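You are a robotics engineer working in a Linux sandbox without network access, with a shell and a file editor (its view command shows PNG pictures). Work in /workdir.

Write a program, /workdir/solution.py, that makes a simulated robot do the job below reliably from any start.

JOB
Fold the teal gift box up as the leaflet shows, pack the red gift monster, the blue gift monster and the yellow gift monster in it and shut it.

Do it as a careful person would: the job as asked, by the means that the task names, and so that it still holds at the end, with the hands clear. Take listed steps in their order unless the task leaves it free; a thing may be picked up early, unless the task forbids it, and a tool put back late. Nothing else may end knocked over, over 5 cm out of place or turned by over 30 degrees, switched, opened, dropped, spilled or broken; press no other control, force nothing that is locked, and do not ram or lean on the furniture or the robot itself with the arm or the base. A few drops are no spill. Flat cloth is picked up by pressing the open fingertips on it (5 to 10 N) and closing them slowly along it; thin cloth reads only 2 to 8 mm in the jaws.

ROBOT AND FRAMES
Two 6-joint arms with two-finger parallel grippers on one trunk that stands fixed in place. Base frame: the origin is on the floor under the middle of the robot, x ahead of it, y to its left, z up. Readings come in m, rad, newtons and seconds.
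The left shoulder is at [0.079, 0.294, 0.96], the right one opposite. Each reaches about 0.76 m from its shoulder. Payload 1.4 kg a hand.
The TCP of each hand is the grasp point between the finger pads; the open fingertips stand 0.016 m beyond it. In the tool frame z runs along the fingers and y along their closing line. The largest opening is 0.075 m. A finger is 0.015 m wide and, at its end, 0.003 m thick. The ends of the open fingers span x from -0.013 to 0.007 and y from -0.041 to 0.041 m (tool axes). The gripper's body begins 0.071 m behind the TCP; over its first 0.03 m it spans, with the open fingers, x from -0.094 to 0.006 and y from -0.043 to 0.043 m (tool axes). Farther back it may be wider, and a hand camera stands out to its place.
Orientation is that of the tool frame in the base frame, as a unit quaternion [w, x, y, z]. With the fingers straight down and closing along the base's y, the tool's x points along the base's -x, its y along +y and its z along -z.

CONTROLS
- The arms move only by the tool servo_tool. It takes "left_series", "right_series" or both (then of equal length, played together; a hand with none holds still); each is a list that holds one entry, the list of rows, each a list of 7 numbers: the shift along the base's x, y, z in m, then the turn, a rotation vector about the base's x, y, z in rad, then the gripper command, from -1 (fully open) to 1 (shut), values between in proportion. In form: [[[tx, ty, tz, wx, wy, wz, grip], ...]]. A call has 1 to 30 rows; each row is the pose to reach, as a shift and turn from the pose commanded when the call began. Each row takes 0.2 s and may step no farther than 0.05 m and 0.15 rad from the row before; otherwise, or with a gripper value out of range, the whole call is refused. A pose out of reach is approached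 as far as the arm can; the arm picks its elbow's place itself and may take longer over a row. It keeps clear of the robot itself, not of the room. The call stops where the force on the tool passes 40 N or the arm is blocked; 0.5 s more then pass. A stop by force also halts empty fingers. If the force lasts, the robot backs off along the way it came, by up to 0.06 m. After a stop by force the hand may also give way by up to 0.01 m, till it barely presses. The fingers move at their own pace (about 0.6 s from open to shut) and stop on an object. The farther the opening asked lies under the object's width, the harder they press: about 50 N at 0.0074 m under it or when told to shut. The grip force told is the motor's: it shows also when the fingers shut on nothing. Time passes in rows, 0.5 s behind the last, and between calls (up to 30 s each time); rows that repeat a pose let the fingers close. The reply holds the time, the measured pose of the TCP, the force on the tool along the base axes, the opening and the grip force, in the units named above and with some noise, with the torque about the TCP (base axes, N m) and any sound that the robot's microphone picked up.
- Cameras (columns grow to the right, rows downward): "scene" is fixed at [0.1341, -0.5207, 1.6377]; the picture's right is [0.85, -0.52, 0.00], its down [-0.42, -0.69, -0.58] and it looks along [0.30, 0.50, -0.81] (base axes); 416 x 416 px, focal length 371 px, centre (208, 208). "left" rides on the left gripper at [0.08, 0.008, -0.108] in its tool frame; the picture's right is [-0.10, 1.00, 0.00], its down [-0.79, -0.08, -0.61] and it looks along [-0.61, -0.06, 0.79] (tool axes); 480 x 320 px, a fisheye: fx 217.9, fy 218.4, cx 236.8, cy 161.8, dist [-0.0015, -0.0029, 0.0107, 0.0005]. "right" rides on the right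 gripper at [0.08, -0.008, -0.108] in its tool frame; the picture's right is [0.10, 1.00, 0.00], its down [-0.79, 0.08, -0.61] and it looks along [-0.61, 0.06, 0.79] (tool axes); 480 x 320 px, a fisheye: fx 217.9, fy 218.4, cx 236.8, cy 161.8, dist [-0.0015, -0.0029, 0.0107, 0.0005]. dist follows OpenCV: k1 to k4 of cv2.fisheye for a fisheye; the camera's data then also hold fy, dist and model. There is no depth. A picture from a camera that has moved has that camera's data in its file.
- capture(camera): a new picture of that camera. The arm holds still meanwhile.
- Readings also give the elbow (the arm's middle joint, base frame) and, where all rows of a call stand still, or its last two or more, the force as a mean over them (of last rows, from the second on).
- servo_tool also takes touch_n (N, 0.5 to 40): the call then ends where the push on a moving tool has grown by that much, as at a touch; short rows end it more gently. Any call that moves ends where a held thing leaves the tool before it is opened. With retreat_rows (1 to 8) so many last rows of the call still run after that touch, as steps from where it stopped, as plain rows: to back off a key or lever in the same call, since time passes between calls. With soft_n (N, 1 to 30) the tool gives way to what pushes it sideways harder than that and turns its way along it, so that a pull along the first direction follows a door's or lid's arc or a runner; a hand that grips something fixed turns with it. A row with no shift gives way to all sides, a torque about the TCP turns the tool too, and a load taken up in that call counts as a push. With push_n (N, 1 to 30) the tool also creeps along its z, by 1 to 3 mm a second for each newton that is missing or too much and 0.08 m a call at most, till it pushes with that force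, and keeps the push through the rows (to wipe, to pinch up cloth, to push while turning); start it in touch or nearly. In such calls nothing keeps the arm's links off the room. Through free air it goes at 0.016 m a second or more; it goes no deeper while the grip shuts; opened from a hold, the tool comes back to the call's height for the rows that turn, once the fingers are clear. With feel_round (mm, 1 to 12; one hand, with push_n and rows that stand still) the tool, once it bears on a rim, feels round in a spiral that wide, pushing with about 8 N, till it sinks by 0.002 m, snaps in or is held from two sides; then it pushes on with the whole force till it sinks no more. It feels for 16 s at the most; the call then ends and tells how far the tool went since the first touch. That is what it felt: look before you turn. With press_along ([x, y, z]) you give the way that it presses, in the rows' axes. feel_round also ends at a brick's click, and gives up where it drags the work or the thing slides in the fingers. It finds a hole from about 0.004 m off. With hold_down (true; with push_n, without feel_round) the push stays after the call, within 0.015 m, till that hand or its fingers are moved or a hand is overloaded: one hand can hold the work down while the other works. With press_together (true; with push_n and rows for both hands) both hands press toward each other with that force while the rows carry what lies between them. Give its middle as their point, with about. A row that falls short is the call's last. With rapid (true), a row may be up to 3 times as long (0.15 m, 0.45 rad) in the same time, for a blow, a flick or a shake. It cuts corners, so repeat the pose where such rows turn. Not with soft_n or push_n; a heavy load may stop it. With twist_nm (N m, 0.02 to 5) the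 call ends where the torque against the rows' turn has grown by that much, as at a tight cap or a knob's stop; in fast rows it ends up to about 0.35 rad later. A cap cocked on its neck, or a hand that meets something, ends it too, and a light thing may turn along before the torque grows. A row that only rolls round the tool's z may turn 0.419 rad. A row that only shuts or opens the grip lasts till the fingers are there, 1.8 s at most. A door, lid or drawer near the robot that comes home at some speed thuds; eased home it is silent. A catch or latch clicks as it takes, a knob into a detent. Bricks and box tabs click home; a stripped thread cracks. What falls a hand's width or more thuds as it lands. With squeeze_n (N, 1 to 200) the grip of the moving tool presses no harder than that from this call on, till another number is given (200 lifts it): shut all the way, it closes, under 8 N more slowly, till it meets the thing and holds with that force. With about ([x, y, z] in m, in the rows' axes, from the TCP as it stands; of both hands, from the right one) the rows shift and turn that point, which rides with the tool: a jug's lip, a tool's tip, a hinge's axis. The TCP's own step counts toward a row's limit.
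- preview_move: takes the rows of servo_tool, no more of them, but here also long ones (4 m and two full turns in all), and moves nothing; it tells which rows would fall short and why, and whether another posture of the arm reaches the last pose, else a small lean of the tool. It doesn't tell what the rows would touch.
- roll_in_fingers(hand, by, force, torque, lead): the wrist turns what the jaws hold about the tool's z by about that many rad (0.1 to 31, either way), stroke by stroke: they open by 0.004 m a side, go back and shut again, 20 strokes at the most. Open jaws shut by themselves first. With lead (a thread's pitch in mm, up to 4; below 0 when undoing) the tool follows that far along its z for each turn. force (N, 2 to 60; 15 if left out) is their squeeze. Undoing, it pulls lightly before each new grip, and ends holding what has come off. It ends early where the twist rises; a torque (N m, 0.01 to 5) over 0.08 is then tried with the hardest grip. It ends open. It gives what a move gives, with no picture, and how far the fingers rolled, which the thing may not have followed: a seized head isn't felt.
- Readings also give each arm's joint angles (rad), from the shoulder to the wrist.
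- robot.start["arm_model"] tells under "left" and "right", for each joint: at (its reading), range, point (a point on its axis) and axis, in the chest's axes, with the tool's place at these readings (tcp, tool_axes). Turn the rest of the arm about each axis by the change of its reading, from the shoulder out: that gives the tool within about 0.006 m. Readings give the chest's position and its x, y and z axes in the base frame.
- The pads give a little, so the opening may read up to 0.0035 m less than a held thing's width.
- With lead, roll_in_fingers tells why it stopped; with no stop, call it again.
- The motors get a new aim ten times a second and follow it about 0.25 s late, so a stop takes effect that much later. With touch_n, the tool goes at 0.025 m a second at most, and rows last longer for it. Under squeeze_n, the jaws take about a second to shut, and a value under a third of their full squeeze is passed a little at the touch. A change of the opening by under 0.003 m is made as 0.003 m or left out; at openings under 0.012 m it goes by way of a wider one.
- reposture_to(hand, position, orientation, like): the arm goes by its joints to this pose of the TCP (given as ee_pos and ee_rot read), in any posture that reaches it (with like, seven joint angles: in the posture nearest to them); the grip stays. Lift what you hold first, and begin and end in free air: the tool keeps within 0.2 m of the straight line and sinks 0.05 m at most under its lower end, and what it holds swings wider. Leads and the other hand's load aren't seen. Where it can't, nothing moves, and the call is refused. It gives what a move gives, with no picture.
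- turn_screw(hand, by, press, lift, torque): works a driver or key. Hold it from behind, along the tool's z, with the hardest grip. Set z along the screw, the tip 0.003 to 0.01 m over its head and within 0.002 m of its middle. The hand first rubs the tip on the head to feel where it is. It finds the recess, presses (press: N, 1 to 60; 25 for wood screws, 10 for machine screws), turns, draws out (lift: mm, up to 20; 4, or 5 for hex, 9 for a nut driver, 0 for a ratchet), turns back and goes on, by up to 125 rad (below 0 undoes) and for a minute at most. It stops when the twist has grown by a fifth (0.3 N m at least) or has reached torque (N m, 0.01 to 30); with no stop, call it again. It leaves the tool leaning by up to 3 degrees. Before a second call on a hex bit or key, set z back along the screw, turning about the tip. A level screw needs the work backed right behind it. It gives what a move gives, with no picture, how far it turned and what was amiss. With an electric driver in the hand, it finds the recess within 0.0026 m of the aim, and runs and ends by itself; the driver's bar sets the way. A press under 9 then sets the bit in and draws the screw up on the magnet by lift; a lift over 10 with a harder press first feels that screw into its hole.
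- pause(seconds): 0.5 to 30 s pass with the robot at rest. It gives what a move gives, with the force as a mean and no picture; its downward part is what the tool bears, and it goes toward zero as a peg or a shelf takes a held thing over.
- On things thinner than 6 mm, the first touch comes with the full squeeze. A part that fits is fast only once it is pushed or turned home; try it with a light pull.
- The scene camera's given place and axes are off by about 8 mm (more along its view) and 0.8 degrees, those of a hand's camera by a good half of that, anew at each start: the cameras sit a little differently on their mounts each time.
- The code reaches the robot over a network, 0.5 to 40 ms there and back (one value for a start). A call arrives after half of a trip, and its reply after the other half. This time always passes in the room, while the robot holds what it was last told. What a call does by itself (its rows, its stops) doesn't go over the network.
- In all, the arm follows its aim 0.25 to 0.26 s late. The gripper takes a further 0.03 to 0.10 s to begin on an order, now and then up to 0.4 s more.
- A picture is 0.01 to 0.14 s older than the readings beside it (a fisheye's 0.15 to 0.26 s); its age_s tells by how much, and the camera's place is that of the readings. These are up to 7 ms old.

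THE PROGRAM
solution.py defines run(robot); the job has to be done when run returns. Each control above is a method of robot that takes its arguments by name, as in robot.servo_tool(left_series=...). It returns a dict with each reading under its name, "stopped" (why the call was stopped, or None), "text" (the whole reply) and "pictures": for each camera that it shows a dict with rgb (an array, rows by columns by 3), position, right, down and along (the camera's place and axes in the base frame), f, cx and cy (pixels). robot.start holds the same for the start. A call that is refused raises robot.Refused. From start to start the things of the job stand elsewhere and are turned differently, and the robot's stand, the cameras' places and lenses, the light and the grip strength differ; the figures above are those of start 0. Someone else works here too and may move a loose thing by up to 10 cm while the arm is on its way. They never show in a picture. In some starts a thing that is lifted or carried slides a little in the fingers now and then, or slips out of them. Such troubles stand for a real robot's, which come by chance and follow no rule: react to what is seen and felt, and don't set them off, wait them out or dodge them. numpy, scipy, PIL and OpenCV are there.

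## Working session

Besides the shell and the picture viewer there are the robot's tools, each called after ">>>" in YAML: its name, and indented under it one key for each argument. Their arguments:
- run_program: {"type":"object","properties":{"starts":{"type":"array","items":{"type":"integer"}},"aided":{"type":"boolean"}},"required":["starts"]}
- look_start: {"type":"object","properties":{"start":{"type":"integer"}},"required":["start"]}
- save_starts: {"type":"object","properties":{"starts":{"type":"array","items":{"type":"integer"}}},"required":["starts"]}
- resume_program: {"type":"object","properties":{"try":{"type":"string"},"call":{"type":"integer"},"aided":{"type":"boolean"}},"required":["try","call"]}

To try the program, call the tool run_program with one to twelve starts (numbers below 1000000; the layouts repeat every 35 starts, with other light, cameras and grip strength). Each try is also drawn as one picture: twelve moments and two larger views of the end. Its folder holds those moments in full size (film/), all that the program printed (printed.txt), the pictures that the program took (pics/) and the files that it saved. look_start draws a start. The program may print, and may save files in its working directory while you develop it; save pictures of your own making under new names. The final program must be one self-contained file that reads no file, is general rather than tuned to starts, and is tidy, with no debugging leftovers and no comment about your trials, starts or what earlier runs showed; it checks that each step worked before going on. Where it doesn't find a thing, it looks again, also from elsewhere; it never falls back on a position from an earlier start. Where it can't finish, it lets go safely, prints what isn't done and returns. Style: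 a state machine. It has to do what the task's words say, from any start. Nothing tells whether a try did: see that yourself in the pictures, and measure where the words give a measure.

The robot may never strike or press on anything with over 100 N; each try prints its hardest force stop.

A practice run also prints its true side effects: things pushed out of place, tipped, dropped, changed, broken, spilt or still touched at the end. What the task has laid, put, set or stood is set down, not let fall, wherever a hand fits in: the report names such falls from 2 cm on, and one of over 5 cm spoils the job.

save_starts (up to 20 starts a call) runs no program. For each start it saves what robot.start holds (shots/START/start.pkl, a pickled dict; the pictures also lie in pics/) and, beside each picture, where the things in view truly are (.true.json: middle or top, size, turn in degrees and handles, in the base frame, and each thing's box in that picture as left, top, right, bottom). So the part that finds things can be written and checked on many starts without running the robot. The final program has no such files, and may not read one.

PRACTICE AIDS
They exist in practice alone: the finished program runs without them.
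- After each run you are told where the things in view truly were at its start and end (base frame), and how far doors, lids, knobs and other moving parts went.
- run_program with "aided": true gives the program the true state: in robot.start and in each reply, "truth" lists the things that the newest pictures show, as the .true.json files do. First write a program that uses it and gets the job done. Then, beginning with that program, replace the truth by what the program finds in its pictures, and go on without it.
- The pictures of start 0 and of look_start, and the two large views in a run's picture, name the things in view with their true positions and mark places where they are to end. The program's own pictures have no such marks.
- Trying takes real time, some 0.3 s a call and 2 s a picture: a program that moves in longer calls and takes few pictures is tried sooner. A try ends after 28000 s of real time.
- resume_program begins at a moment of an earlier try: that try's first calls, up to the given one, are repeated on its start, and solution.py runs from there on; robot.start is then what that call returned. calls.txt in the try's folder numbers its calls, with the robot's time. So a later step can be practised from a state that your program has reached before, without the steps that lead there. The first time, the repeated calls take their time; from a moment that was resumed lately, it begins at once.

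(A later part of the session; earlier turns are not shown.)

```bash
cd /workdir; sed -n 1,430p src/g_job.py
```

```text
# ---------------------------------------------------------------- the job


def rest(most):
    """The angle to which a crease springs back from the most that it was bent."""
    return max(0.0, 0.61 * most - 10)


def crease(B, name, s):
    """A frame on the crease of a panel that hangs on the flat part of the box, with the panel toward s times x."""
    _, (x, y), out, _ = PANELS[name]
    return B.sub(rot(z=np.degrees(np.arctan2(s * out[1], s * out[0]))), (x, y + 12 * ("wing" in name), MID))


def swung(s, angle, r, off=0):
    """In a crease's frame, the place r from the crease and off behind the panel."""
    return s * (r * cos(angle) + off * sin(angle)), 0, r * sin(angle) - off * cos(angle)


# The stages of the job: where the box usually stands for each, and its steps.
STAGES = {(428, 125, -83): ("raise_sides", "press_side", "turn_ear", "fold_ear"),
          (428, 125, -84): ("tip_forward", "front_wall", "seat"),
          (340, 120, -90): ("raise_wing left", "press_wing left"),
          (340, 125, -90): ("raise_wing right", "press_wing right"),
          (400, 50, 0): ("back_wall", "lid_flap", "pack", "shut", "press_lid")}


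def stage_of(step):
    return next((place for place, steps in STAGES.items() if " ".join(step).startswith(steps)), None)


WHY = []  # dev


SPOTS = np.array([(-40, 32, 0), (36, 32, 0), (-40, -22, 0), (36, -22, 0)])    # for the monsters, clear of the wings and the flap


class Job(Seer):
    """The state machine. Each state is a method; "inspect" follows every one that names no other, and checks its work."""

    def __init__(self, robot):
        super().__init__(robot)
        self.stage, self.goal, self.leeway, self.lean = None, None, 0, 0
        self.tucked, self.latched, self.tries = frozenset(), False, Counter()

    def hands(self, name):
        """This hand and the other."""
        return self.arms[::1 if name == "left" else -1]

    def step(self, state, *about):
        return getattr(self, state)(*about) or ("inspect",)

    def advance(self, state):
        """Runs one state and gives the next."""
        self.tries[state] += state != ("inspect",)
        if self.tries[state] > {"push": 25, "drag": 30}.get(state[0], 8):
            return "give_up",
        try:
            return self.step(*state)
        except (Halt, self.robot.Refused) as trouble:
            print("   HALT", self.robot.n, trouble)  # dev
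            self.tries[state] += state == ("inspect",)
            self.back_off()
            return ("inspect",) if self.table else ("survey",)

    def give_up(self):
        left = [colour for colour in COLOURS if colour not in self.packed]
        print(f"Not done: the step '{' '.join(self.todo())}' and all that follow it; not packed: {', '.join(left) or 'none'}; the box is not shut.")

    def rep(self, tag, *arms, **k):
        self.robot and rep(self, tag, *arms, **k)

    def note(self, *a):
        note(self, *a)

    def note_monsters(self):
        note_monsters(self)

    def back_off(self):
        """Lets go and draws both hands back along their fingers, then up."""
        for arm in self.arms:
            arm.relax()
        for back, up in (0, 0), (40, 15), (20, 90):
            paths = {}
            for arm in self.arms:
                tool = arm.pose(arm.goal)
                way = Way(WORLD, tool((0, 0, 16 - back)) + (0, 0, up), tool.R, max(arm.gap, (OPEN if arm.opening < 20 else 56) * (arm.opening > 1)), slack=30, stay=2 * (not up))
                if tool.p[2] < TABLE + 190 and arm.can([way]):
                    paths[arm] = way
            with suppress(Halt, self.robot.Refused):
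                self.move(paths)

    def todo(self):
        """The first step that is not done."""
        angles, hands = self.box.angles, ("left", "right")
        if not self.latched:
            steps = [(("raise_sides",), min(angles["left side"], angles["right side"]) < 25)]
            steps += [(("press_side", hand), angles[hand + " side"] < 76) for hand in hands]
            for hand, (end, least) in product(hands, (("front", 15), ("back", -55))):
                ear = angles[f"{hand} {end} ear"]
                steps += [(("turn_ear", hand, end), ear < least), (("fold_ear", hand, end), (hand, end) not in self.tucked or ear < 40)]
            steps += [(("tip_forward",), angles["front wall"] < 14), (("front_wall",), angles["front wall"] < 80 or self.tries["seat",] >= self.tries["front_wall",]),
                      (("seat",), True)]
        elif angles["back wall"] < 22:
            steps = [((step, hand), angles[hand + " lid wing"] < enough) for hand in hands for step, enough in (("raise_wing", 25), ("press_wing", 85))]
            steps += [(("back_wall",), True)]
        else:
            steps = [(("lid_flap",), angles["lid flap"] < 40)] + [(("pack", colour), colour not in self.packed) for colour in COLOURS]
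            steps += [(("shut",), angles["back wall"] + angles["lid"] < 150), (("press_lid",), angles["back wall"] + angles["lid"] < 176), (("done",), True)]
        return next(step for step, open_yet in steps if open_yet)

    def rehearse(self, step):
        """A twin that has been through this step, with the hands as upright as their reach allows; or None."""
        if self.table.overhang(self.box, "front wall" if step[0] == "tip_forward" else "base") > 45 * ("wing" in step[0]):
            return None
        for lean in 0, 0.5, 1:
            twin = self.twin()
            twin.lean = lean
            try:
                twin.step(*step)
                twin.box = twin.hoped
                twin.to_lookout(self.LOOKOUTS[0])
                return twin
            except Halt as e:
                WHY.append((step, str(e)))

    def workable(self, place):
        """Whether the steps of this stage can be done with the box at that place."""
        twin, stage = self.twin(), stage_of(self.todo())
        twin.box = twin.hoped = self.box.moved(place)
        while twin and stage_of(twin.todo()) == stage:
            twin = twin.rehearse(twin.todo())
        return bool(twin)

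    def best_place(self, elsewhere=False):
        """The workable place with room round it that is nearest to the usual one for this stage."""
        shifts = np.array(list(product(range(-60, 91, 15), range(-40, 161, 15), range(-20, 41, 10))))
        places = stage_of(self.todo()) + shifts
        stretch = (norm(places[:, :2] - self.right.shoulder) - 570).clip(0)
        costs = norm(shifts * (1, 0.7, 1.5)) + 2 * stretch + self.table.crowding(self.box, places)
        costs += 150 * elsewhere * (norm((places - self.box.place) * (1, 1, 3)) < 45)
        for _ in range(400):
            place = places[costs.argmin()]
            if all(self.workable(place + off) for off in ((6, 6, 0), (-6, -6, 0))):
                return place
            costs[costs.argmin()] = np.inf
            costs[norm((places - place) / (12, 50, 15)) < 1] *= 1.15
        raise Halt("there is no room to go on")

    def inspect(self):
        """Looks at the box and chooses the next step; the box is moved first if it lies badly for that."""
        self.look()
        if self.box.angles["front wall"] < 70:
            self.latched, self.clicks = False, 0
        step = self.todo()
        if step[0] == "done":
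            return step
        if stage_of(step) != self.stage:
            self.stage, self.goal, self.leeway = stage_of(step), self.best_place(), 33
        if self.tries[step] in (2, 4) and self.box.angles["back wall"] < 22:    # a step that keeps failing is tried at another place
            self.tries[step] += 1
            self.goal, self.leeway = self.best_place(elsewhere=True), 25
        off = self.box.place - self.goal
        if np.hypot(norm(off[:2]), 3 * wrap(off[2])) < self.leeway or self.box.angles["back wall"] + self.box.angles["lid"] > 70:
            twin = self.rehearse(step)
            if twin:
                self.lean, self.leeway = twin.lean, max(self.leeway, 55)
                return ("study",) if self.sightings else step
            self.goal = self.best_place()
        self.leeway += 2
        return ("push",) if self.box.angles["left side"] < 25 else ("drag",)

    # ------------------------------------------------------------ getting to know the table

    def survey(self):
        L, R = self.arms
        if not self.sightings:
            self.sight_blank([eye.picture(self.robot.start, self.arms) for eye in self.eyes])
        for left, right in (((5, 10, -70, 240, 0), (-10, 10, 70, 240, 0)), ((30, 5, 0, 210), (-35, 10, 0, 210)),
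                            ((10, 40, 55, 190), (-30, 35, -55, 200)), ((40, 25, -40, 170), (-45, 5, 20, 200))):
            middle = np.clip(self.box.frame((0, 60, 0)), (380, 80, 0), (500, 250, TABLE))
            aside = np.interp(right[0], (-30, -10), (middle[1] - 110, -130))
            self.move({L: self.gaze(L, middle + (0, 50, 0), *left), R: self.gaze(R, np.r_[middle[0], aside, TABLE], *right)}, hold=3)
            self.sight_blank(self.capture(L, R, scene=True))
        if len(self.sightings) < 3:
            return "survey",
        calibrate(self.eyes, self.sightings)
        self.box = self.hoped = self.sightings[-1][0]
        self.table = Table([picture for _, pictures in self.sightings for picture in pictures], self.box)
        L.table = R.table = self.table
        print("table", vars(self.table))  # dev
        if self.table.tray is None:
            self.table = None
            return "survey",

    def study(self):
        """Calibrates the hands on the flat blank, in postures like those of the work."""
        L, R = self.arms
        for left, right in (((50, 15, 0, 130), (-50, 15, 0, 130)), ((15, 0, -85, 150), (-15, 5, 70, 150)), ((10, -10, 10, 130), (-15, 0, -20, 130)),
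                            ((15, 35, 60, 150), (-25, 35, -50, 150)), ((60, 30, -15, 150), (-60, 25, 15, 150))):
            with suppress(Halt):
                self.move({arm: self.gaze(arm, self.box.frame((110 * arm.side, 20, 0)), *view) for arm, view in ((L, left), (R, right))}, hold=3)
                self.sight_blank(self.capture(L, R))
        calibrate(self.eyes, self.sightings)
        self.note("calibrated", self.sightings[-1][0], [])
        self.box = self.hoped = self.sightings[-1][0]
        self.sightings = []

    # ------------------------------------------------------------ moving the box

    @staticmethod
    def park(arm):
        """Where this hand is out of the other one's way."""
        return Way(WORLD, (330, 50 - 330 * arm.side, 940), aim(yaw=-90), step=46)

    def nearest(self, point):
        """The arms, the one on this point's side first."""
        return self.arms[::1 if point[1] > 0 else -1]

    def push(self):
        """A fingertip on the table pushes the flat blank toward its goal."""
        def tip(arm, at, high=0, **k):
            x, y = at[:2] - arm.shoulder
            R = aim(0, np.interp(np.hypot(x, y), (250, 330, 430, 540, 610), (-20, -8, 0, 20, 40)), 0, np.degrees(np.arctan2(y, x)) - 90)
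            return Way(WORLD, (*at[:2], TABLE + high), R, 0, slack=15, **k)

        def ways(arm, push, steps, level=0):
            down, places = placed(self.box.place, LANDINGS[push]), placed(self.box.place, PUSHED[push, :steps + 1])
            tips = placed(places, CONTACTS[push])
            along = unit(np.diff([down, *tips], axis=0) * (1, 1, 0))
            return ([tip(arm, down, 70), tip(arm, down, 20, step=25), tip(arm, down, step=6), tip(arm, down, push=(0, 0, -2.5), rows=2)]
                    + [tip(arm, at, level, push=3 * way - (0, 0, 2.5), step=18) for at, way in zip(tips, along)]
                    + [tip(arm, tips[-1], level, rows=3), tip(arm, tips[-1] - 5 * along[-1], 15), tip(arm, tips[-1], 80)])
        pushes = self.table.pushes(self.box, self.goal, [arm.shoulder for arm in self.arms])
        arm, push, steps = self.first_able(ways, ((arm, push, steps) for push, steps in pushes[:40] for arm in self.nearest(placed(self.box.place, LANDINGS[push]))))
        self.move({other: self.park(other) for other in self.arms if other is not arm})
        self.ready({arm: ways(arm, push, steps)[0]})
        self.expect(place=placed(self.box.place, PUSHED[push, steps]))
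        self.move({arm: ways(arm, push, steps)[1:4]})
        self.rep(f"down {CONTACTS[push]} {PUSHED[push, steps].round()} -> {self.hoped.place.round()} goal {self.goal}", arm)
        path = ways(arm, push, steps, arm.pose()((0, 0, 16))[2] - TABLE)
        self.move({arm: path[4:-3]})
        self.rep("pushed", arm)
        self.move({arm: path[-3:]})

    @staticmethod
    def first_able(ways, choices):
        """The first of the choices, each led by an arm, whose ways that arm can go."""
        for choice in choices:
            if choice[0].can(ways(*choice)):
                return choice
        raise Halt("neither hand can get at it")

    def drag(self):
        """A hand takes a side wall from above and drags the box toward its goal."""
        def ways(arm, s, pitch, roll, share, slack=1):
            name = "left side" if s < 0 else "right side"
            wall, angle = self.box.frame.inverse() @ self.box.panel(name), self.box.angles[name]

            def grip(place, out=0, **k):
                return Way(on_table(*place), wall((s * (89 + 25 + out), 0, MID)), aim(-s * (90 - angle), pitch, roll), slack=slack, **k)
            places = route[:max(2, int(len(route) * share))] + self.box.place - route[0]
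            return ([grip(places[0], 65, gap=36), grip(places[0], step=15), grip(places[0], gap=0, stay=2)] + [grip(place) for place in places[1:]]
                    + [grip(places[-1], stay=1), grip(places[-1], gap=36, stay=2), grip(places[-1], 70)])
        route = self.table.route(self.box, self.goal)
        choice = self.first_able(ways, ((arm, s, pitch, roll, share) for share in (1, 0.6, 0.3) for pitch in (0, 15, -15, 30)
                                        for arm in self.arms for s in (arm.side, -arm.side) for roll in (0, 180)))
        arm, share = choice[0], choice[-1]
        self.move({other: self.park(other) for other in self.arms if other is not arm})
        self.ready({arm: ways(*choice)[0]})
        self.expect(place=route[max(2, int(len(route) * share)) - 1])
        path = ways(*choice, slack=10)
        self.move({arm: path[1:3]})
        self.rep(f"taken {choice[1:]} -> {self.hoped.place.round()}", arm)
        self.gripped(arm)
        self.move({arm: path[3:-2]}, laden=True)
        self.settle(arm, within=6, tries=1)
        self.rep("dragged", arm)
        self.move({arm: path[-2:]})

    # ------------------------------------------------------------ sides and ears

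    def scoop(self):
        """The left hand gets the flat blank's edge between its fingers. One pad lifts the edge by its corner, while
        the right hand holds the blank; it then turns so that its other corner goes under."""
        L, R = self.arms
        B, holder, corner = self.box.frame, aim(-30, 12), (-6, 0, 16)

        def pad(at, tilt, pitch, yaw, push=0, down=0, **k):
            return Way(B, at, aim(tilt, pitch, 0, yaw), OPEN, 1, (push, 0, -down), corner, **k)
        B = self.ready({L: pad((-152, 6, 30), 5, -4, -8), R: Way(B, (120, 0, 30), holder, 0)})
        self.move({R: [Way(B, (120, 6, 3), holder, step=6), Way(B, (120, 6, 3), holder, push=(0, 0, -18), rows=3)],
                   L: [pad((-150, 6, 0), 5, -4, -8, 0, 1, step=6, stay=2), pad((-138, 6, 0), 5, -4, -8, 7, 2, rows=4)]})
        self.rep("push", L, R)
        c = B.local(L.pose()((-6, OPEN / 2, 16))) + (0, 0, 21)
        for way in [pad(c, 5, -4, -8, 7, rows=6), pad(c, 5, 35, -8, 7, turn=5), pad(c, 15, 35, 4, 6, turn=5), pad(c, 32, 35, 4, 4.3, turn=5), pad(c, 49, 35, 2, 3, turn=5),
                    pad(c + (10, 0, -3), 57, 29, 0, 1, turn=5), pad(c + (22, 0, -6), 64, 15, 0, turn=5)]:
            self.move({L: way})
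            self.rep(f"scoop {B.local(L.pose()((-6, OPEN / 2, 16))).round()}", L)
        self.move({L: Way(L.pose(L.goal), (0, 0, 16), EYE, 0, rows=4)}, hold=2)
        self.rep("grip", L)
        self.gripped(L)
        self.move({R: [Way(B, (120, 6, 10), holder, rows=3), Way(B, (190, 0, 110), aim(-45, 15), OPEN)]})
        self.move({L: Way(B, (-106, 0, 50), aim(64, 15), step=15)}, laden=True)

    def raise_sides(self):
        """The left hand lifts the blank by one side, the right hand takes the other, and both bend them up."""
        L, R = self.arms
        slant, bent = {L: 15, R: 25 + 15 * self.lean}, self.box.angles["left side"]

        def on_side(arm, angle, high=0, r=0, **k):
            r = r + 20 + 3 * arm.side
            return Way(self.box.frame, (arm.side * (89 + r * cos(angle)), 0, high + MID + r * sin(angle)), aim(-arm.side * (90 - angle), slant[arm]), **k)
        if bent < 25:
            self.scoop()
            bent = 0
        else:
            self.ready({L: on_side(L, bent, r=70, gap=30)})
            self.move({L: [on_side(L, bent, step=15), on_side(L, bent, gap=0, stay=2)]})
            self.gripped(L)
        B, under = self.box.frame, aim(-64, slant[R])
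        self.expect({"left side": 46, "right side": 46})
        self.move({L: on_side(L, bent + 10, 130, step=15), R: Way(B, (170, 0, 63), under, OPEN, -1)}, laden=True)
        self.move({R: Way(B, (108, 0, 33), under, OPEN, -1, step=15)})
        self.rep("under", L, R)
        self.move({L: on_side(L, bent + 18, 45, step=12), R: on_side(R, 26, 45, finger=-1, step=4)})
        self.rep("level", L, R)
        self.move({L: on_side(L, bent + 26, 45, rows=4), R: on_side(R, 26, 45, gap=0, finger=-1, rows=5)}, hold=2)
        self.rep("grip", L, R)
        first = {L: bent + 26, R: 26}
        self.move({arm: [on_side(arm, first[arm] + (96 - first[arm]) * k, 45 * min(1, 1.6 * (1 - k))) for k in np.linspace(0.1, 1, 10)] for arm in self.arms})
        self.rep("both", L, R)
        self.move({arm: [on_side(arm, angle) for angle in np.linspace(89, 55, 5)] + [on_side(arm, 52, gap=30, rows=2), on_side(arm, 52, r=55)] for arm in self.arms})

    @staticmethod
    def gripped(arm, least=1):
        if arm.opening < least:
            raise Halt(f"the {arm.name} hand is empty")

    def beside(self, arm):
        """Where and how the other hand holds the base down while this one works on its side."""
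        return (-arm.side * 25, 0), aim(arm.side * 35, 15 + 20 * self.lean * (arm.side < 0))

    def hover(self, at, R):
        return Way(self.box.frame, (*at, CARD + 65), R, 0)

    def hold(self, at, R, force=12):
        B, at = self.box.frame, np.array([*at, CARD])
        return [Way(B, at + (0, 0, 22), R, step=25), Way(B, at, R, step=6), Way(B, at, R, push=(0, 0, -force), rows=3)]

    @staticmethod
    def let_go(arm):
        f = arm.pose(arm.goal)
        return [Way(WORLD, f((0, 0, 16)), f.R, rows=2), Way(WORLD, f((0, 0, 16)) + (0, 0, 75), f.R)]

    def insist(self, arm, way, along, beyond=0):
        """Pushes ever harder along this direction, till the hand is so far beyond the way-point."""
        for more in 0.5, 0.6, 0.8, 1:
            if self.robot and -arm.error() @ along < beyond:
                way.push = way.push + more * along
                self.move({arm: way}, hold=1)
                self.rep("insisted", arm)

    def press_side(self, hand):
        arm, other = self.hands(hand)
        s, name, r, top = arm.side, hand + " side", 37, 160
        start, spot = self.box.angles[name], self.beside(arm)

        def at(angle, r=r, off=0, force=0, **k):
            B, push = self.box.frame, force * np.array([-s * sin(angle), 0, cos(angle)]) - (0, 0, force / 4)
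            return Way(B, B.local(self.box.panel(name, angle)((s * (89 + r), 0, -off))), aim(-s * 48, 15 + 15 * self.lean * (s > 0)), 30, -s, push, **k)
        B = self.ready({other: self.hover(*spot), arm: at(start, 80, 10)})
        self.expect({name: 86, hand + " front ear": -35, hand + " back ear": -35})
        self.move({other: self.hold(*spot), arm: at(start, r, 8, step=15)})
        self.rep("ready", arm, other)
        self.move({arm: [at(a, force=min(5 + (a - 60) / 40, 0.15 * (a - start))) for a in np.linspace(start, 135, 10)]})
        self.rep("135", arm)
        force = 7
        for _ in range(5):
            self.move({arm: at(top, force=force, rows=2)})
            x, _, z = B.local(arm.pose()((0, -s * arm.opening / 2, 16)))
            angle = np.degrees(np.arctan2(z - MID - 2.5, s * x - 89)) % 360
            self.rep(f"top {angle:.0f}", arm)
            if angle > top - 2:
                break
            force += min(4, 0.8 + 0.2 * (top - angle))
        self.move({arm: [at(a, force=max(0, a - 90) / 12) for a in np.linspace(145, 82, 7)] + [at(78, 80, 10)], other: []})
        self.move({other: self.let_go(other)})

    def turn_ear(self, hand, which):
        """Takes an ear from above and turns it in, past the angles at which a finger's push would jam it against the table."""
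        arm, other = self.hands(hand)
        s, end, side, ear = arm.side, -1 if which == "front" else 1, hand + " side", f"{hand} {which} ear"
        stand, start, spot = self.box.angles[side], self.box.angles[ear], self.beside(arm)

        def ways(arm, top, pitch, roll, slack=3):
            def grip(angle, high=0, **k):
                F = self.box.bent({side: np.interp(angle, (0, 30), (stand, 83))}).panel(ear, angle)
                return Way(F, (s * (89 + 27 + high), end * (71 + 38), MID), aim(-s * 90, pitch, roll + 90 + 90 * end), slack=slack, turn=12, **k)
            free = rest(top) + 10
            return ([grip(start, 65, gap=36), grip(start, step=15), grip(start, gap=0, stay=2)] + [grip(a) for a in np.linspace(start, top, 11)[1:]]
                    + [grip(top, stay=1), grip((top + free) / 2), grip(free), grip(free, gap=44, stay=2), grip(free, 60)])
        choice = self.first_able(ways, product([arm], (76, 68, 60) if end < 0 else (20,), (0, 12, -12), (0, 180)))
        self.ready({other: self.hover(*spot), arm: ways(*choice)[0]})
        self.expect({ear: rest(choice[1])})
        path = ways(*choice, slack=10)
        self.move({other: self.hold(*spot), arm: path[1:3]})
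        self.rep(f"taken {choice[1:]}", arm)
        self.gripped(arm)
        self.move({arm: path[3:-4]})
        self.rep("turned", arm)
        self.move({arm: path[-4:]})
        self.move({other: self.let_go(other)})

    def fold_ear(self, hand, which):
        arm, other = self.hands(hand)
        s, end, side, ear = arm.side, -1 if which == "front" else 1, hand + " side", f"{hand} {which} ear"
        tilt, pitch = {(-1, -1): (10, 8), (-1, 1): (15, 8 + 8 * self.lean), (1, -1): (12 + 14 * self.lean, 8), (1, 1): (22 + 6 * self.lean, 33 + 10 * self.lean)}[s, end]
        start, flank, spot = self.box.angles[side], -26 if end < 0 else 7, self.beside(arm)

        def at(angle, lean, gap, off=0, high=0, force=0, near=0, **k):
            B, F = self.box.frame, self.box.bent({side: lean}).panel(ear, angle)
            t = np.interp(angle, (25, 65, 140, 175), (38, 35, 35, 38) if end < 0 else (39, 32, 34, 38))
            gap = min(gap, t * sin(max(90, angle)) + np.interp(angle, (135, 155, 175), (32, 10, 0)))
            off = off + (end < 0) * np.interp(angle, (0, 30, 75, 120), (0, 9, 9, 0))
            p = F((s * (89 + 46), end * (71 + t), -8 * max(0, cos(angle))))
            push = force * 44 / t * F.R[:, 2] @ B.R * (angle < 100, 1, 0) - (0, 0, (pitch > 30 and 40 < angle < 140) * 0.4)
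            for slant in np.arange(min(pitch, angle / 7.5) if end < 0 else pitch, -20, -2):
```

```bash
cd /workdir; sed -n 430,835p src/g_job.py; cat src/h_run.py
```

```text
            for slant in np.arange(min(pitch, angle / 7.5) if end < 0 else pitch, -20, -2):
                way = Way(B, B.local(p) + (s * off, -end * near, high), aim(-s * tilt, slant), gap, s, push, (flank, 0, -4), **k)
                room = way.tool()([(7, -s * gap / 2, 16), (-10, -s * gap / 2, 16)])[:, 2].min() - TABLE - high - 10
                way.at[2] -= np.clip(room, 0, np.interp(angle, (60, 105), (6 if end < 0 else 10, 0)))
                if not meets_trunk(way.tool(), 8):
                    break
            return way
        out = 14 - 58 * sin(min(0, self.box.angles[ear]))
        B = self.ready({other: self.hover(*spot), arm: at(0, start, 30, out, 50, near=18)})
        self.expect({ear: 92})
        self.move({other: self.hold(*spot), arm: at(0, start, 30, out, near=18, step=20, stay=1)})
        self.settle(arm, within=7)
        self.rep("beside", arm)
        lean = 75 if end < 0 else 83
        self.move({arm: [at(0, start, 30, 20, force=0.4, near=11, step=12), at(0, 89, 30, force=0.9, near=5, step=12), at(15, 89, 30, force=1.3),
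                         at(30, 87, 35, force=1.4), at(45, 85, 42, force=1.4), at(60, lean + 4, 56, force=1.4)]})
        self.rep("begun", arm)
        sweep = [at(a, lean, 70, force=1 + a / 140) for a in (75, 90, 105, 120, 135)]
        self.move({arm: sweep})
        self.rep("swept", arm)
        self.insist(arm, sweep[-1], -end * B.R[:, 1], 3)
        shut = at(175, 88 - tilt, 2, rows=2)
        self.move({arm: [at(143, lean, 45, force=2.1), at(150, lean, 30, force=2.2), at(163, 88 - tilt, 15, force=2.4), shut]}, hold=2)
        self.rep("pinched", arm)
        if not self.robot or 4 < arm.opening < 9 and abs(arm.error() @ B.R[:, 1]) < 11:
            self.tucked |= {(hand, which)}
        else:
            self.expect({ear: 30})

        def outside(x, gap, high=0, **k):
            return Way(B, (s * x, B.local(shut.at)[1], 48 + high), B.R.T @ shut.R, gap, -s, point=(flank, 0, -4), **k)
        self.move({arm: [outside(93, 20), outside(91, OPEN, rows=4, stay=1), outside(100, OPEN, 10), outside(105, OPEN, 50)]})
        self.move({other: self.let_go(other)})

    # ------------------------------------------------------------ front wall

    def take_wall(self, arm, grip):
        """Grips a standing wall from above; gives the box's frame."""
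        B = self.ready({arm: grip(self.box.frame, 65, gap=36)})
        self.move({arm: [grip(B, step=15), grip(B, gap=0, stay=2)]})
        self.rep("taken", arm)
        self.gripped(arm)
        return B

    def tip_forward(self):
        """Tips the box over its front crease, so that the front wall stays up a little."""
        L = self.left

        def grip(F, high=0, angle=0, **k):
            way = Way(F.turned(rot(x=angle), np.array([0, -74, 0])), (-55, 71, 22 + high), aim(0, 0, -90), **k)
            way.push = np.array([0, 0, -min(3.0, angle / 5)])
            return way
        self.move({self.right: self.park(self.right)})
        B = self.take_wall(L, grip)
        self.expect({"front wall": 20})
        self.move({L: [grip(B, 0, a, turn=5) for a in np.linspace(0, 54, 11)[1:]]}, laden=True)
        self.rep("tipped", L)
        self.move({L: [grip(B, 0, a) for a in np.linspace(54, 0, 8)[1:]] + [grip(B, gap=36, stay=2), grip(B, 70)]})

    def on_front(self, wall, top=0, fold=0, y=-176):
        """The place on the inner wall, in the box's axes, where the left hand works."""
        return self.box.frame.local(self.box.bent({"front wall": wall, "wall top": top, "inner wall": fold}).panel("inner wall")((-25, y, 0)))

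    def roll_wall(self, holder):
        """Stands the front wall up, first with one finger and then with the other, which goes on to roll its top inward."""
        L, R = self.arms
        start = self.box.angles["front wall"]

        def lift(wall, force, gap=OPEN, off=(0, 0, 0), step=12, **k):
            at = self.on_front(wall, 2 * force, 2 * force) + (0, 0, -np.interp(wall, (20, 30), (14, 20))) + off
            return Way(self.box.frame, at, aim(15, 0, -90), gap, -1, (0, force, 0), step=step, **k)

        def over(wall, top, fold, gap, push=(0, 0), off=(0, 0, 0), step=10, **k):
            total = wall + top + fold
            edge = self.on_front(wall, top, fold) + (0, -5, -11)
            face = self.on_front(wall, top, fold, -166) + (0, np.interp(total, (150, 210), (-2.5, 0)), 0)
            at = edge + (face - edge) * np.clip((total - 85) / 30, 0, 1) + off
            return Way(self.box.frame, at, aim(15, 0, -90), gap, 1, (0, *push), step=step, **k)
        self.ready({R: self.hover(*holder), L: lift(start, 0, off=(0, -7, 80), step=40)})
        self.move({R: self.hold(*holder), L: lift(start, 0, off=(0, -7, 0), step=15)})
        self.settle(L, within=7)
        self.rep("ready", L, R)
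        self.move({L: [lift(start, 0.5, off=(0, 2, 0), stay=1), lift(30, 1), lift(40, 1.1), lift(50, 1.3), lift(60, 1.5), lift(72, 1.7, 60),
                       lift(85, 2, 45), lift(90, 3, 45, stay=1)]})
        self.rep("first", L)
        self.move({L: [lift(70, 1.2, 40), lift(55, 0.5, 40), lift(42, 0, 40, (0, -10, 0)), lift(42, 0, 40, (0, -10, 40), stay=1),
                       over(40, 0, 0, 0, off=(0, -10, 30), stay=1), over(40, 0, 0, 0, off=(0, -10, -3), step=15)]})
        self.rep("second", L)
        self.move({L: [over(41, 0, 0, 0, (0.6, 0), (0, 2, -3), stay=1), over(50, 2, 1, 0, (0.9, 0), (0, 1, -2)), over(60, 3, 2, 0, (1.2, 0)),
                       over(76, 4, 4, 15, (1.7, 0)), over(90, 8, 7, 40, (3.2, -1))]})
        self.rep("upright", L)
        self.move({L: [over(91, 18, 13, 55, (5, -3)), over(91, 36, 12, 70, (4, -3.6)), over(91, 55, 11, 75, (2.8, -4))]})
        self.rep("up", L)
        self.move({L: [over(90, 75, 10, 75, (1.5, -4.5)), over(89, 88, 14, 75, (0.5, -6.3))]})
        self.rep("level", L)
        self.move({L: [over(85, 90, 32, 75, (-0.8, -7.2)), over(78, 90, 52, 65, (-1.5, -6.3)), over(82, 90, 60, 45, (-1, -5), rows=2)]})
        self.rep("over", L)

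    def prop_wall(self, holder):
        """Stands up a front wall that is rolled already with one finger, and brings the other down on its inner wall."""
        L, R = self.arms
        start = self.box.angles["front wall"]

        def prop(wall, force=0, gap=OPEN, pitch=30, off=(0, 0, 0), down=0, **k):
            at = self.box.frame.local(self.box.panel("front wall", wall)((-25, -112, 0))) + off
            return Way(self.box.frame, at, aim(15, pitch, -90), gap, -1, (0, force, -down), **k)
        self.ready({R: self.hover(*holder), L: prop(start, off=(0, -22, 70))})
        self.move({R: self.hold(*holder), L: prop(start, off=(0, -22, 0), step=15)})
        self.rep("ready", L, R)
        self.move({L: [prop(start, off=(0, -8, 0), step=10), prop(70, 2, step=8), prop(90, 5, step=6, stay=1), prop(90, 5, 44, rows=3)]})
        self.rep("propped", L)
        self.move({L: [prop(90, 4, 42, 0, (0, 0, -4), 3, turn=5), prop(90, 2, 42, 0, (0, 0, -18), 5, rows=3)]})
        self.rep("over", L)

    def front_wall(self):
        """The left hand rolls the front wall over the ears and pinches it; the right hand presses its tabs home."""
        L, R = self.arms
        rolled = self.box.angles["wall top"] + self.box.angles["inner wall"] > 70
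        self.expect({"front wall": 90, "wall top": 82, "inner wall": 97})
        holder = (12, 35), aim(-38, 15 + 12 * self.lean, 40)
        (self.prop_wall if rolled else self.roll_wall)(holder)

        def pinch(gap, z=5, down=0, y=-70.5, **k):
            return Way(self.box.frame, (-27, y, z), aim(19, 0, -90), gap, push=(0, 0, -down), **k)

        for down in 3, 5, 8:
            self.move({L: [pinch(30, 5, down, -63, rows=3, stay=1), pinch(12, 5, 1, rows=2), pinch(0, rows=2)]}, hold=3)
            self.rep(f"pinched {down}", L)
            if L.opening < 9.3:
                break
        presser = aim(-41, 2)
        self.move({R: [self.let_go(R)[0], self.hover((60, 35), holder[1]), Way(self.box.frame, (85, 10, 80), presser), Way(self.box.frame, (75, -67, 75), presser)]})
        self.press_tabs(R, (65, -67), presser, {L: pinch(11.5, rows=2)})
        self.move({L: [pinch(40, stay=2), pinch(40, 80)], R: self.let_go(R)})

    def press_tabs(self, arm, at, R, meanwhile):
        """Presses on the inner edge of the front wall's top, and a little to either side of it, till both tabs click."""
        def tip(aside, z, down=0, **k):
            return Way(self.box.frame, (at[0], at[1] + aside, z), R, 0, push=(0, down / 20, -down), **k)
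        for aside in 0, 5, -5:
            self.move({arm: tip(aside, 64, step=8, stay=1)})
            self.settle(arm, within=2.5, tries=3)
            self.rep("above", arm)
            self.move({arm: tip(aside, 53, 7, step=6, rows=2)}, hold=1)
            for down in 9, 15:
                self.move({arm: tip(aside, 53, down, rows=2)} | meanwhile, hold=2)
                self.rep(f"press {down}", arm, *meanwhile)
                self.latched = self.clicks > 1 or not self.robot
                if self.latched:
                    break
            self.move({arm: [tip(aside, 53, 3, rows=3), tip(aside, 53, rows=2)]})
            if self.latched:
                break

    def seat(self):
        """Presses home a front wall that is folded but has not clicked."""
        L = self.left
        self.move({self.right: self.park(self.right)})
        self.ready({L: Way(self.box.frame, (-20, -66, 100), aim(15), 0)})
        self.expect({"front wall": 90, "wall top": 82, "inner wall": 97})
        self.press_tabs(L, (-20, -66), aim(15), {})
        self.move({L: self.let_go(L)})

    # ------------------------------------------------------------ wings, back wall and flap

    def raise_wing(self, hand):
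        """The other hand tips the box, so that this one can take the wing by its edge and bend it up."""
        arm, other = self.hands(hand)
        s, name, tip, first, top = arm.side, hand + " lid wing", 14, 30, 92
        slant, B = 23 + 9 * s + 14 * self.lean, self.box.frame

        def grip(F, high=0, **k):
            return Way(F, (-s * 89.5, 15, 26 + high), aim(0, (10 + 20 * self.lean) * (s < 0)), **k)

        def tipped(angle):
            return B.turned(rot(x=angle), np.array([0, -74, 0]))

        def edge(tip, angle, r=22, **k):
            return Way(crease(tipped(tip), name, s), swung(s, angle, r), aim(-s * (90 - angle), slant), **k)

        def under(out, low, **k):
            return Way(crease(tipped(tip), name, s), (s * out, 0, -low), aim(-s * (90 - first), slant), OPEN, -s, **k)
        self.move({arm: edge(tip, 55, 150, gap=60)})
        B = self.take_wall(other, grip)
        self.expect({name: rest(top)})
        self.move({other: grip(tipped(tip), step=10, stay=1)}, laden=True)
        self.rep("tipped", other)
        self.move({arm: [under(75, 26, stay=1), under(22, 32, step=15, stay=1), edge(tip, first, gap=0, finger=-s, rows=5, stay=2)]})
        self.rep("edge", arm)
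        self.gripped(arm)
        path = [(tip * max(0, 1 - (a - first) / 48), a) for a in np.linspace(first, top, 8)[1:]]
        self.move({arm: [edge(*p, turn=12) for p in path], other: [grip(tipped(p[0])) for p in path]})
        self.rep("up", arm, other)
        free = 71
        self.move({arm: [edge(0, a) for a in np.linspace(top, free + 5, 4)[1:]] + [edge(0, free, gap=60, rows=3, stay=1), edge(0, free, 80)]})
        self.move({other: [grip(B, gap=36, stay=2), grip(B, 60)]})

    def press_wing(self, hand):
        arm, other = self.hands(hand)
        s, name, r = arm.side, hand + " lid wing", 33
        start, spot = self.box.angles[name], ((-s * 25 + 40 * self.lean * (s < 0), 195), aim(s * (26 - 4 * s + 12 * self.lean * (s < 0)), 12 - 4 * s + 16 * self.lean))

        def at(angle, r=r, off=0, force=0, **k):
            push = force * np.array([-s * sin(angle), 0, cos(angle)]) - (0, 0, force / 4)
            return Way(crease(self.box.frame, name, s), swung(s, angle, r, off), aim(-s * np.interp(angle, (60, 120), (48, 38)), 15 + 5 * s + 15 * self.lean), 30, -s, push, **k)
        self.ready({other: self.hover(*spot), arm: at(start, 80, 10)})
        self.expect({name: 94})
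        self.move({other: self.hold(*spot, 8), arm: at(start, r + 5, 6, step=15)})
        self.rep("ready", arm)
        self.move({arm: [at(a, force=min(4.5 + (a - 60) / 50, 0.14 * (a - start))) for a in np.linspace(start, 135, 10)]})
        self.rep("135", arm)
        self.move({arm: [at(150, force=6.5), at(165, force=7.5), at(174, force=10, rows=3)]}, hold=1)
        self.rep("top", arm)
        self.move({arm: [at(a, force=max(0, a - 100) / 14) for a in np.linspace(165, 90, 7)] + [at(80, 90, 10)]})
        self.move({other: self.let_go(other)})

    def back_wall(self):
        """The left hand rolls the box over onto its back wall."""
        L, R = self.arms

        def grip(F, high=0, angle=0, **k):
            way = Way(F.turned(rot(x=-angle), np.array([0, 74, 0])), (0, -70, 24 + high), aim(0, 38, 0, -90), **k)
            way.push = np.array([0, 0, -min(2.5, angle / 10)])
            return way
        self.move({R: self.park(R)})
        B = self.take_wall(L, grip)
        self.expect({"back wall": 30})
        self.move({L: [grip(B, 0, a) for a in np.linspace(0, 90, 15)[1:]]}, hold=1, laden=True)
        self.rep("rolled", L)
        self.move({L: [grip(B, 0, a) for a in np.linspace(90, 0, 13)[1:]] + [grip(B, gap=40, stay=2), grip(B, 110)]})

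    def lid_flap(self):
        """The left hand takes the flap from the side and bends it in, holding the lid back meanwhile."""
        L, top = self.left, 120
        wall, lid, start = (self.box.angles[name] for name in ("back wall", "lid", "lid flap"))

        def edge(angle, back=0, r=22, along=-10, **k):
            hinge = crease(self.box.bent({"back wall": wall + back * (25 - wall), "lid": lid - back * lid}).panel("lid"), "lid flap", -1)
            return Way(hinge, np.add(swung(-1, angle, r), (0, along, 0)), aim(90 - angle, 35), turn=12, **k)

        def aloft(*at):
            return Way(self.box.frame, np.add(at, (-40, 0, 50)) if lid > 15 else at, aim(40, 30, 0, -90), OPEN)
        self.ready({L: [aloft(-85, 150, 220), edge(start + 10, 0, 30, -120)]})
        self.expect({"lid flap": rest(top), "lid": lid, "back wall": wall})
        self.move({L: edge(start + 8, step=20, stay=1)})
        self.rep("around", L)
        self.move({L: edge(start + 5, gap=0, rows=4, stay=2)})
        self.rep("edge", L)
        self.gripped(L)
        self.move({L: [edge(start + 5 + (top - start - 5) * k, k) for k in np.linspace(0, 1, 15)[1:]]}, hold=1)
        self.rep("flap in", L)
        free, back = rest(top) + 11, 0.4 * (lid > 15)
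        self.move({L: [edge(top + (free - top) * k, 1 - (1 - back) * k) for k in np.linspace(0, 1, 6)[1:]]
                   + [edge(free, back, gap=60, rows=3, stay=1), edge(free, back, 70, -30), aloft(-100, 240, 210)]})

    # ------------------------------------------------------------ packing and shutting

    def find(self, colour):
        """Looks for a monster: where it was last seen, then on the tray and round it."""
        R, tray = self.right, np.r_[self.table.tray[:2], TABLE]
        targets = [self.monsters.pop(colour, tray), tray, self.box.frame.p, *(tray + (x, y, 0) for y in (100, -80, 300) for x in (-110, 110))]
        for target, view in product(targets, ((0, 8, 0, 230), (-20, 20, 50, 230))):
            with suppress(Halt):
                self.move({R: self.gaze(R, target, *view)}, hold=3)
                self.spot_monsters(self.capture(R))
            if colour in self.monsters:
                return self.monsters[colour]
        raise Halt(f"the {colour} monster is not to be seen")

    def pack(self, colour):
        """The right hand carries a monster into the box, which the left hand's camera watches."""
        L, R = self.arms
        others = np.array([at for name, at in self.monsters.items() if name != colour] + [(0, 0, 0)])
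        spot = max(SPOTS, key=lambda spot: min(44, norm((self.box.frame(spot) - others)[:, :2]).min()))

        def take(high, yaw, lean, **k):
            return Way(WORLD, self.monsters[colour] + (0, 0, 3 + high), aim(0, lean, 0, yaw), point=(-3, 0, 6), margin=-100, **k)

        def put(high, lean, **k):
            return Way(self.box.frame, spot + (0, 0, 21 + high), aim(0, lean, 0, -12), point=(-3, 0, 6), **k)

        def ways(arm, yaw, lean):
            return [take(75, yaw, lean, gap=OPEN, slack=2), take(0, yaw, lean, slack=2), take(80, yaw, lean), put(80, lean), put(0, lean, slack=2)]

        def bother(yaw):
            """How near the open fingers would be to other things, and how far the hand would turn."""
            fingers = on_table(*at[:2], yaw)([(44, 0, 0), (-44, 0, 0), (44, 30, 0), (-44, 30, 0)])[:, None]
            room = min(norm((fingers - self.box.rim())[..., :2]).min(), norm((fingers - others)[..., :2]).min() - 24)
            return 10 * max(0, 12 - room) + abs(wrap(yaw - radial + 90)) + abs(wrap(4 * (yaw - self.table.tray[2]))) / 3
        self.move({L: self.gaze(L, self.box.frame((0, 40, 20)), 45, 10, far=250)})
        if not self.robot:
            self.packed = self.packed | {colour}
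            return self.move({R: [put(80, 25), put(0, 25, slack=2), put(80, 25)]})
        at = self.find(colour)
        if colour in self.packed:
            return None
        radial = np.degrees(np.arctan2(*(at[:2] - R.shoulder)[::-1]))
        yaws = sorted(self.table.tray[2] + np.arange(0, 360, 22.5), key=bother)
        choices = [(R, yaw, lean) for yaw in yaws[max(0, self.tries["pack", colour] - 2):] for lean in (25, 35, 15, 45)]
        _, yaw, lean = self.first_able(ways, sorted(choices, key=lambda choice: meets_trunk(take(0, *choice[1:], gap=OPEN).tool(), 12)))
        self.expect()
        self.move({R: take(75, yaw, lean, gap=OPEN)}, hold=3)
        del self.monsters[colour]
        self.spot_monsters(self.capture(R))
        if colour not in self.monsters or norm(self.monsters[colour] - at) > 20:
            raise Halt(f"the {colour} monster is not where it was")
        self.move({R: take(30, yaw, lean, stay=1)})
        self.settle(R)
        self.move({R: [take(0, yaw, lean, step=10), take(0, yaw, lean, gap=26, stay=4)]})
        self.rep("taken", R)
        self.gripped(R, 26.6)
        try:
            self.move({R: [take(80, yaw, lean, step=25), put(80, lean)]}, hold=2, laden=True)
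            self.rep("carried", R)
            self.gripped(R, 26.6)
            if not self.locate(self.capture(L)):
                raise Halt("the box cannot be made out")
            self.move({R: [put(80, lean), put(42, lean, step=20, stay=1)]}, laden=True)
            self.settle(R)
        except Halt:
            if R.opening > 26.6:
                R.relax()
                self.move({R: [take(80, yaw, lean), take(0, yaw, lean, step=12, stay=1)]})
            raise
        self.move({R: put(0, lean, step=10, stay=1)})
        self.rep("put", R)
        self.move({R: [put(0, lean, gap=56, stay=2), put(90, lean, step=25)]})
        del self.monsters[colour]

    def on_lid(self, wall, lid, d=122, off=0, force=0, drag=0, **k):
        """The left fingertips on the outside of the lid, d from its crease."""
        B, F = self.box.frame, self.box.bent({"back wall": wall, "lid": lid}).panel("lid")
        R = aim(np.interp(wall + lid, (40, 90, 160), (82, 60, 35)), np.interp(wall + lid, (40, 120), (38, 20)), 0, -90)
        return Way(B, B.local(F((0, 123 + d, -off))), R, 0, push=B.R.T @ F.R @ (0, -drag, force), **k)

    def astride(self, lid, d, gap, force, ahead=0, **k):
        """The left hand's front fingertip on the lid, d from its crease, and the other behind the back wall."""
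        B, F = self.box.frame, self.box.bent({"back wall": 90, "lid": lid}).panel("lid")
        tilt = np.interp(lid, (0, 35, 50, 60, 70, 80, 90), (60, 43, 43, 42, 38, 33, 25))
        R = aim(tilt, np.interp(lid, (0, 30), (27, 20)), 0, -90)
        return Way(B, B.local(F((0, 123 + d, 0))), R, gap, -1, B.R.T @ F.R @ (0, 0, force) - (0, ahead, 0), **k)

    def lower_lid(self):
        """The left hand stands the back wall up and leans the lid over the box, which the right hand holds down."""
        L, R = self.arms
        wall, lid = self.box.angles["back wall"], max(0, self.box.angles["lid"])
        share = np.interp(lid, (5, 20), (1, 0.2))    # a lid that is creased already is pushed near its crease

        def weigh(back=0, high=0, force=0, **k):
            return Way(self.box.frame, (82, -20 - back, 51 + high), aim(-66, 5, 0, -90), 0, push=(-force / 7, 0, -force), **k)

        def behind(high):
            first = self.on_lid(wall, lid, 118, 20)
            return Way(WORLD, first.at + self.box.frame.R @ (-30, 36, high), first.R, 0, stay=2 * (not high))
        self.ready({L: behind(np.interp(wall + lid, (30, 90), (110, 30))), R: weigh(0, 60)})
        self.expect({"back wall": 88, "lid": 95, "lid flap": 85})
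        self.move({L: [behind(0), self.on_lid(wall, lid, 118, 20, step=20), self.on_lid(wall, lid, 118 * share, 20, step=20)],
                   R: [weigh(0, 20, stay=1), weigh(step=8), weigh(force=11, rows=3)]})
        self.rep("ready", L, R)
        path = [(wall + (90 - wall) * k, lid, share * np.interp(k, (0, 0.4, 1), (118, 100, 56)), 0.9 * k + 1.3 * k * k) for k in np.linspace(0, 1, 9)]
        self.move({L: [self.on_lid(*at, force=f * (2 - share), drag=0.8 * f * share) for *at, f in path]})
        self.rep("upright", L, R)
        self.move({L: [self.astride(lid + 5 + max(0, 30 - lid) * k, 54 * (share + (1 - share) * k), 70 * k, 3.5 * share, 3.5 * (1 - share)) for k in np.linspace(0.15, 1, 7)]})
        self.rep("leaning", L, R)
        self.move({L: self.astride(max(47, lid + 5), 54, 70, 3.2, rows=2)})
        self.rep("low", L, R)
        self.move({R: [weigh(rows=3), weigh(15, 6, step=10), weigh(100, 15)]})
        self.rep("free", L, R)

    def shut(self):
        """The right hand bends the lid's flap in behind the front wall, and the left hand presses the lid down."""
        L, R = self.arms
        start = self.box.angles["lid flap"]
        self.lower_lid()
        B = self.box.frame

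        def steer(flap, force=0, lid=62, off=0, high=0, **k):
            edge = B.local(self.box.bent({"back wall": 90, "lid": lid}).panel("lid flap", flap)((0, 301, 0)))
            return Way(B, edge + (5, -off, high), aim(-np.interp(flap, (70, 118), (10, 26)), 15, 0, -90), 0, push=(0, force, 0), point=(0, 5, 3), **k)

        def press(lid, force, ahead=0, **k):
            return self.astride(lid, 54, 70, force, ahead, **k)
        self.move({R: steer(start, off=35, stay=1), L: press(59, 3, rows=3)})
        self.rep("before", L, R)
        bend = [steer(start + (118 - start) * k, 6.5 * k, 62 + 3 * k) for k in np.linspace(0, 1, 7)]
        self.move({R: [steer(start, off=10, step=13)] + bend, L: [press(59, 3, rows=3)] + [press(59 + 3 * k, 3, 4.5 * k) for k in np.linspace(0, 1, 7)]}, hold=1)
        self.rep("bent", L, R)
        self.insist(R, bend[-1], B.R[:, 1], -5)
        self.move({R: steer(118, 5.5, 66, rows=3), L: press(72, 10, 3, rows=3)})
        self.rep("near", L, R)
        self.move({R: steer(118, 4, 65, off=4, high=2, rows=3), L: press(80, 15, 2, rows=3)}, hold=1)
        self.rep("in", L, R)
        self.move({R: [steer(118, 2, 65, off=14, high=14, rows=3), steer(118, 0, 65, off=55, high=30, rows=3)], L: [press(84, 14, 1, rows=3), press(88, 10, rows=3)]})
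        self.rep("off", L, R)
        self.move({L: press(90, 12, rows=2)}, hold=1)
        self.rep("pressed", L)
        self.move({L: [press(90, 0, rows=3), Way(B, (0, 80, 150), aim(25, 20, 0, -90), OPEN)]})

    def press_lid(self):
        """Presses down a lid that is in but not home."""
        L = self.left
        self.move({self.right: self.park(self.right)})
        self.ready({L: self.astride(50, 54, 70, 0)})
        self.expect({"back wall": 88, "lid": 95})
        self.move({L: [self.astride(75, 54, 70, 2, step=8), self.astride(92, 54, 70, 14, rows=3, stay=2), self.astride(92, 54, 70, 0, rows=3),
                       Way(self.box.frame, (0, 80, 150), aim(25, 20, 0, -90), OPEN)]})


def run(robot):
    job, state = Job(robot), ("survey",)
    while state[0] not in ("done", "give_up"):
        state = job.advance(state)
    if state[0] == "give_up":
        job.give_up()
```

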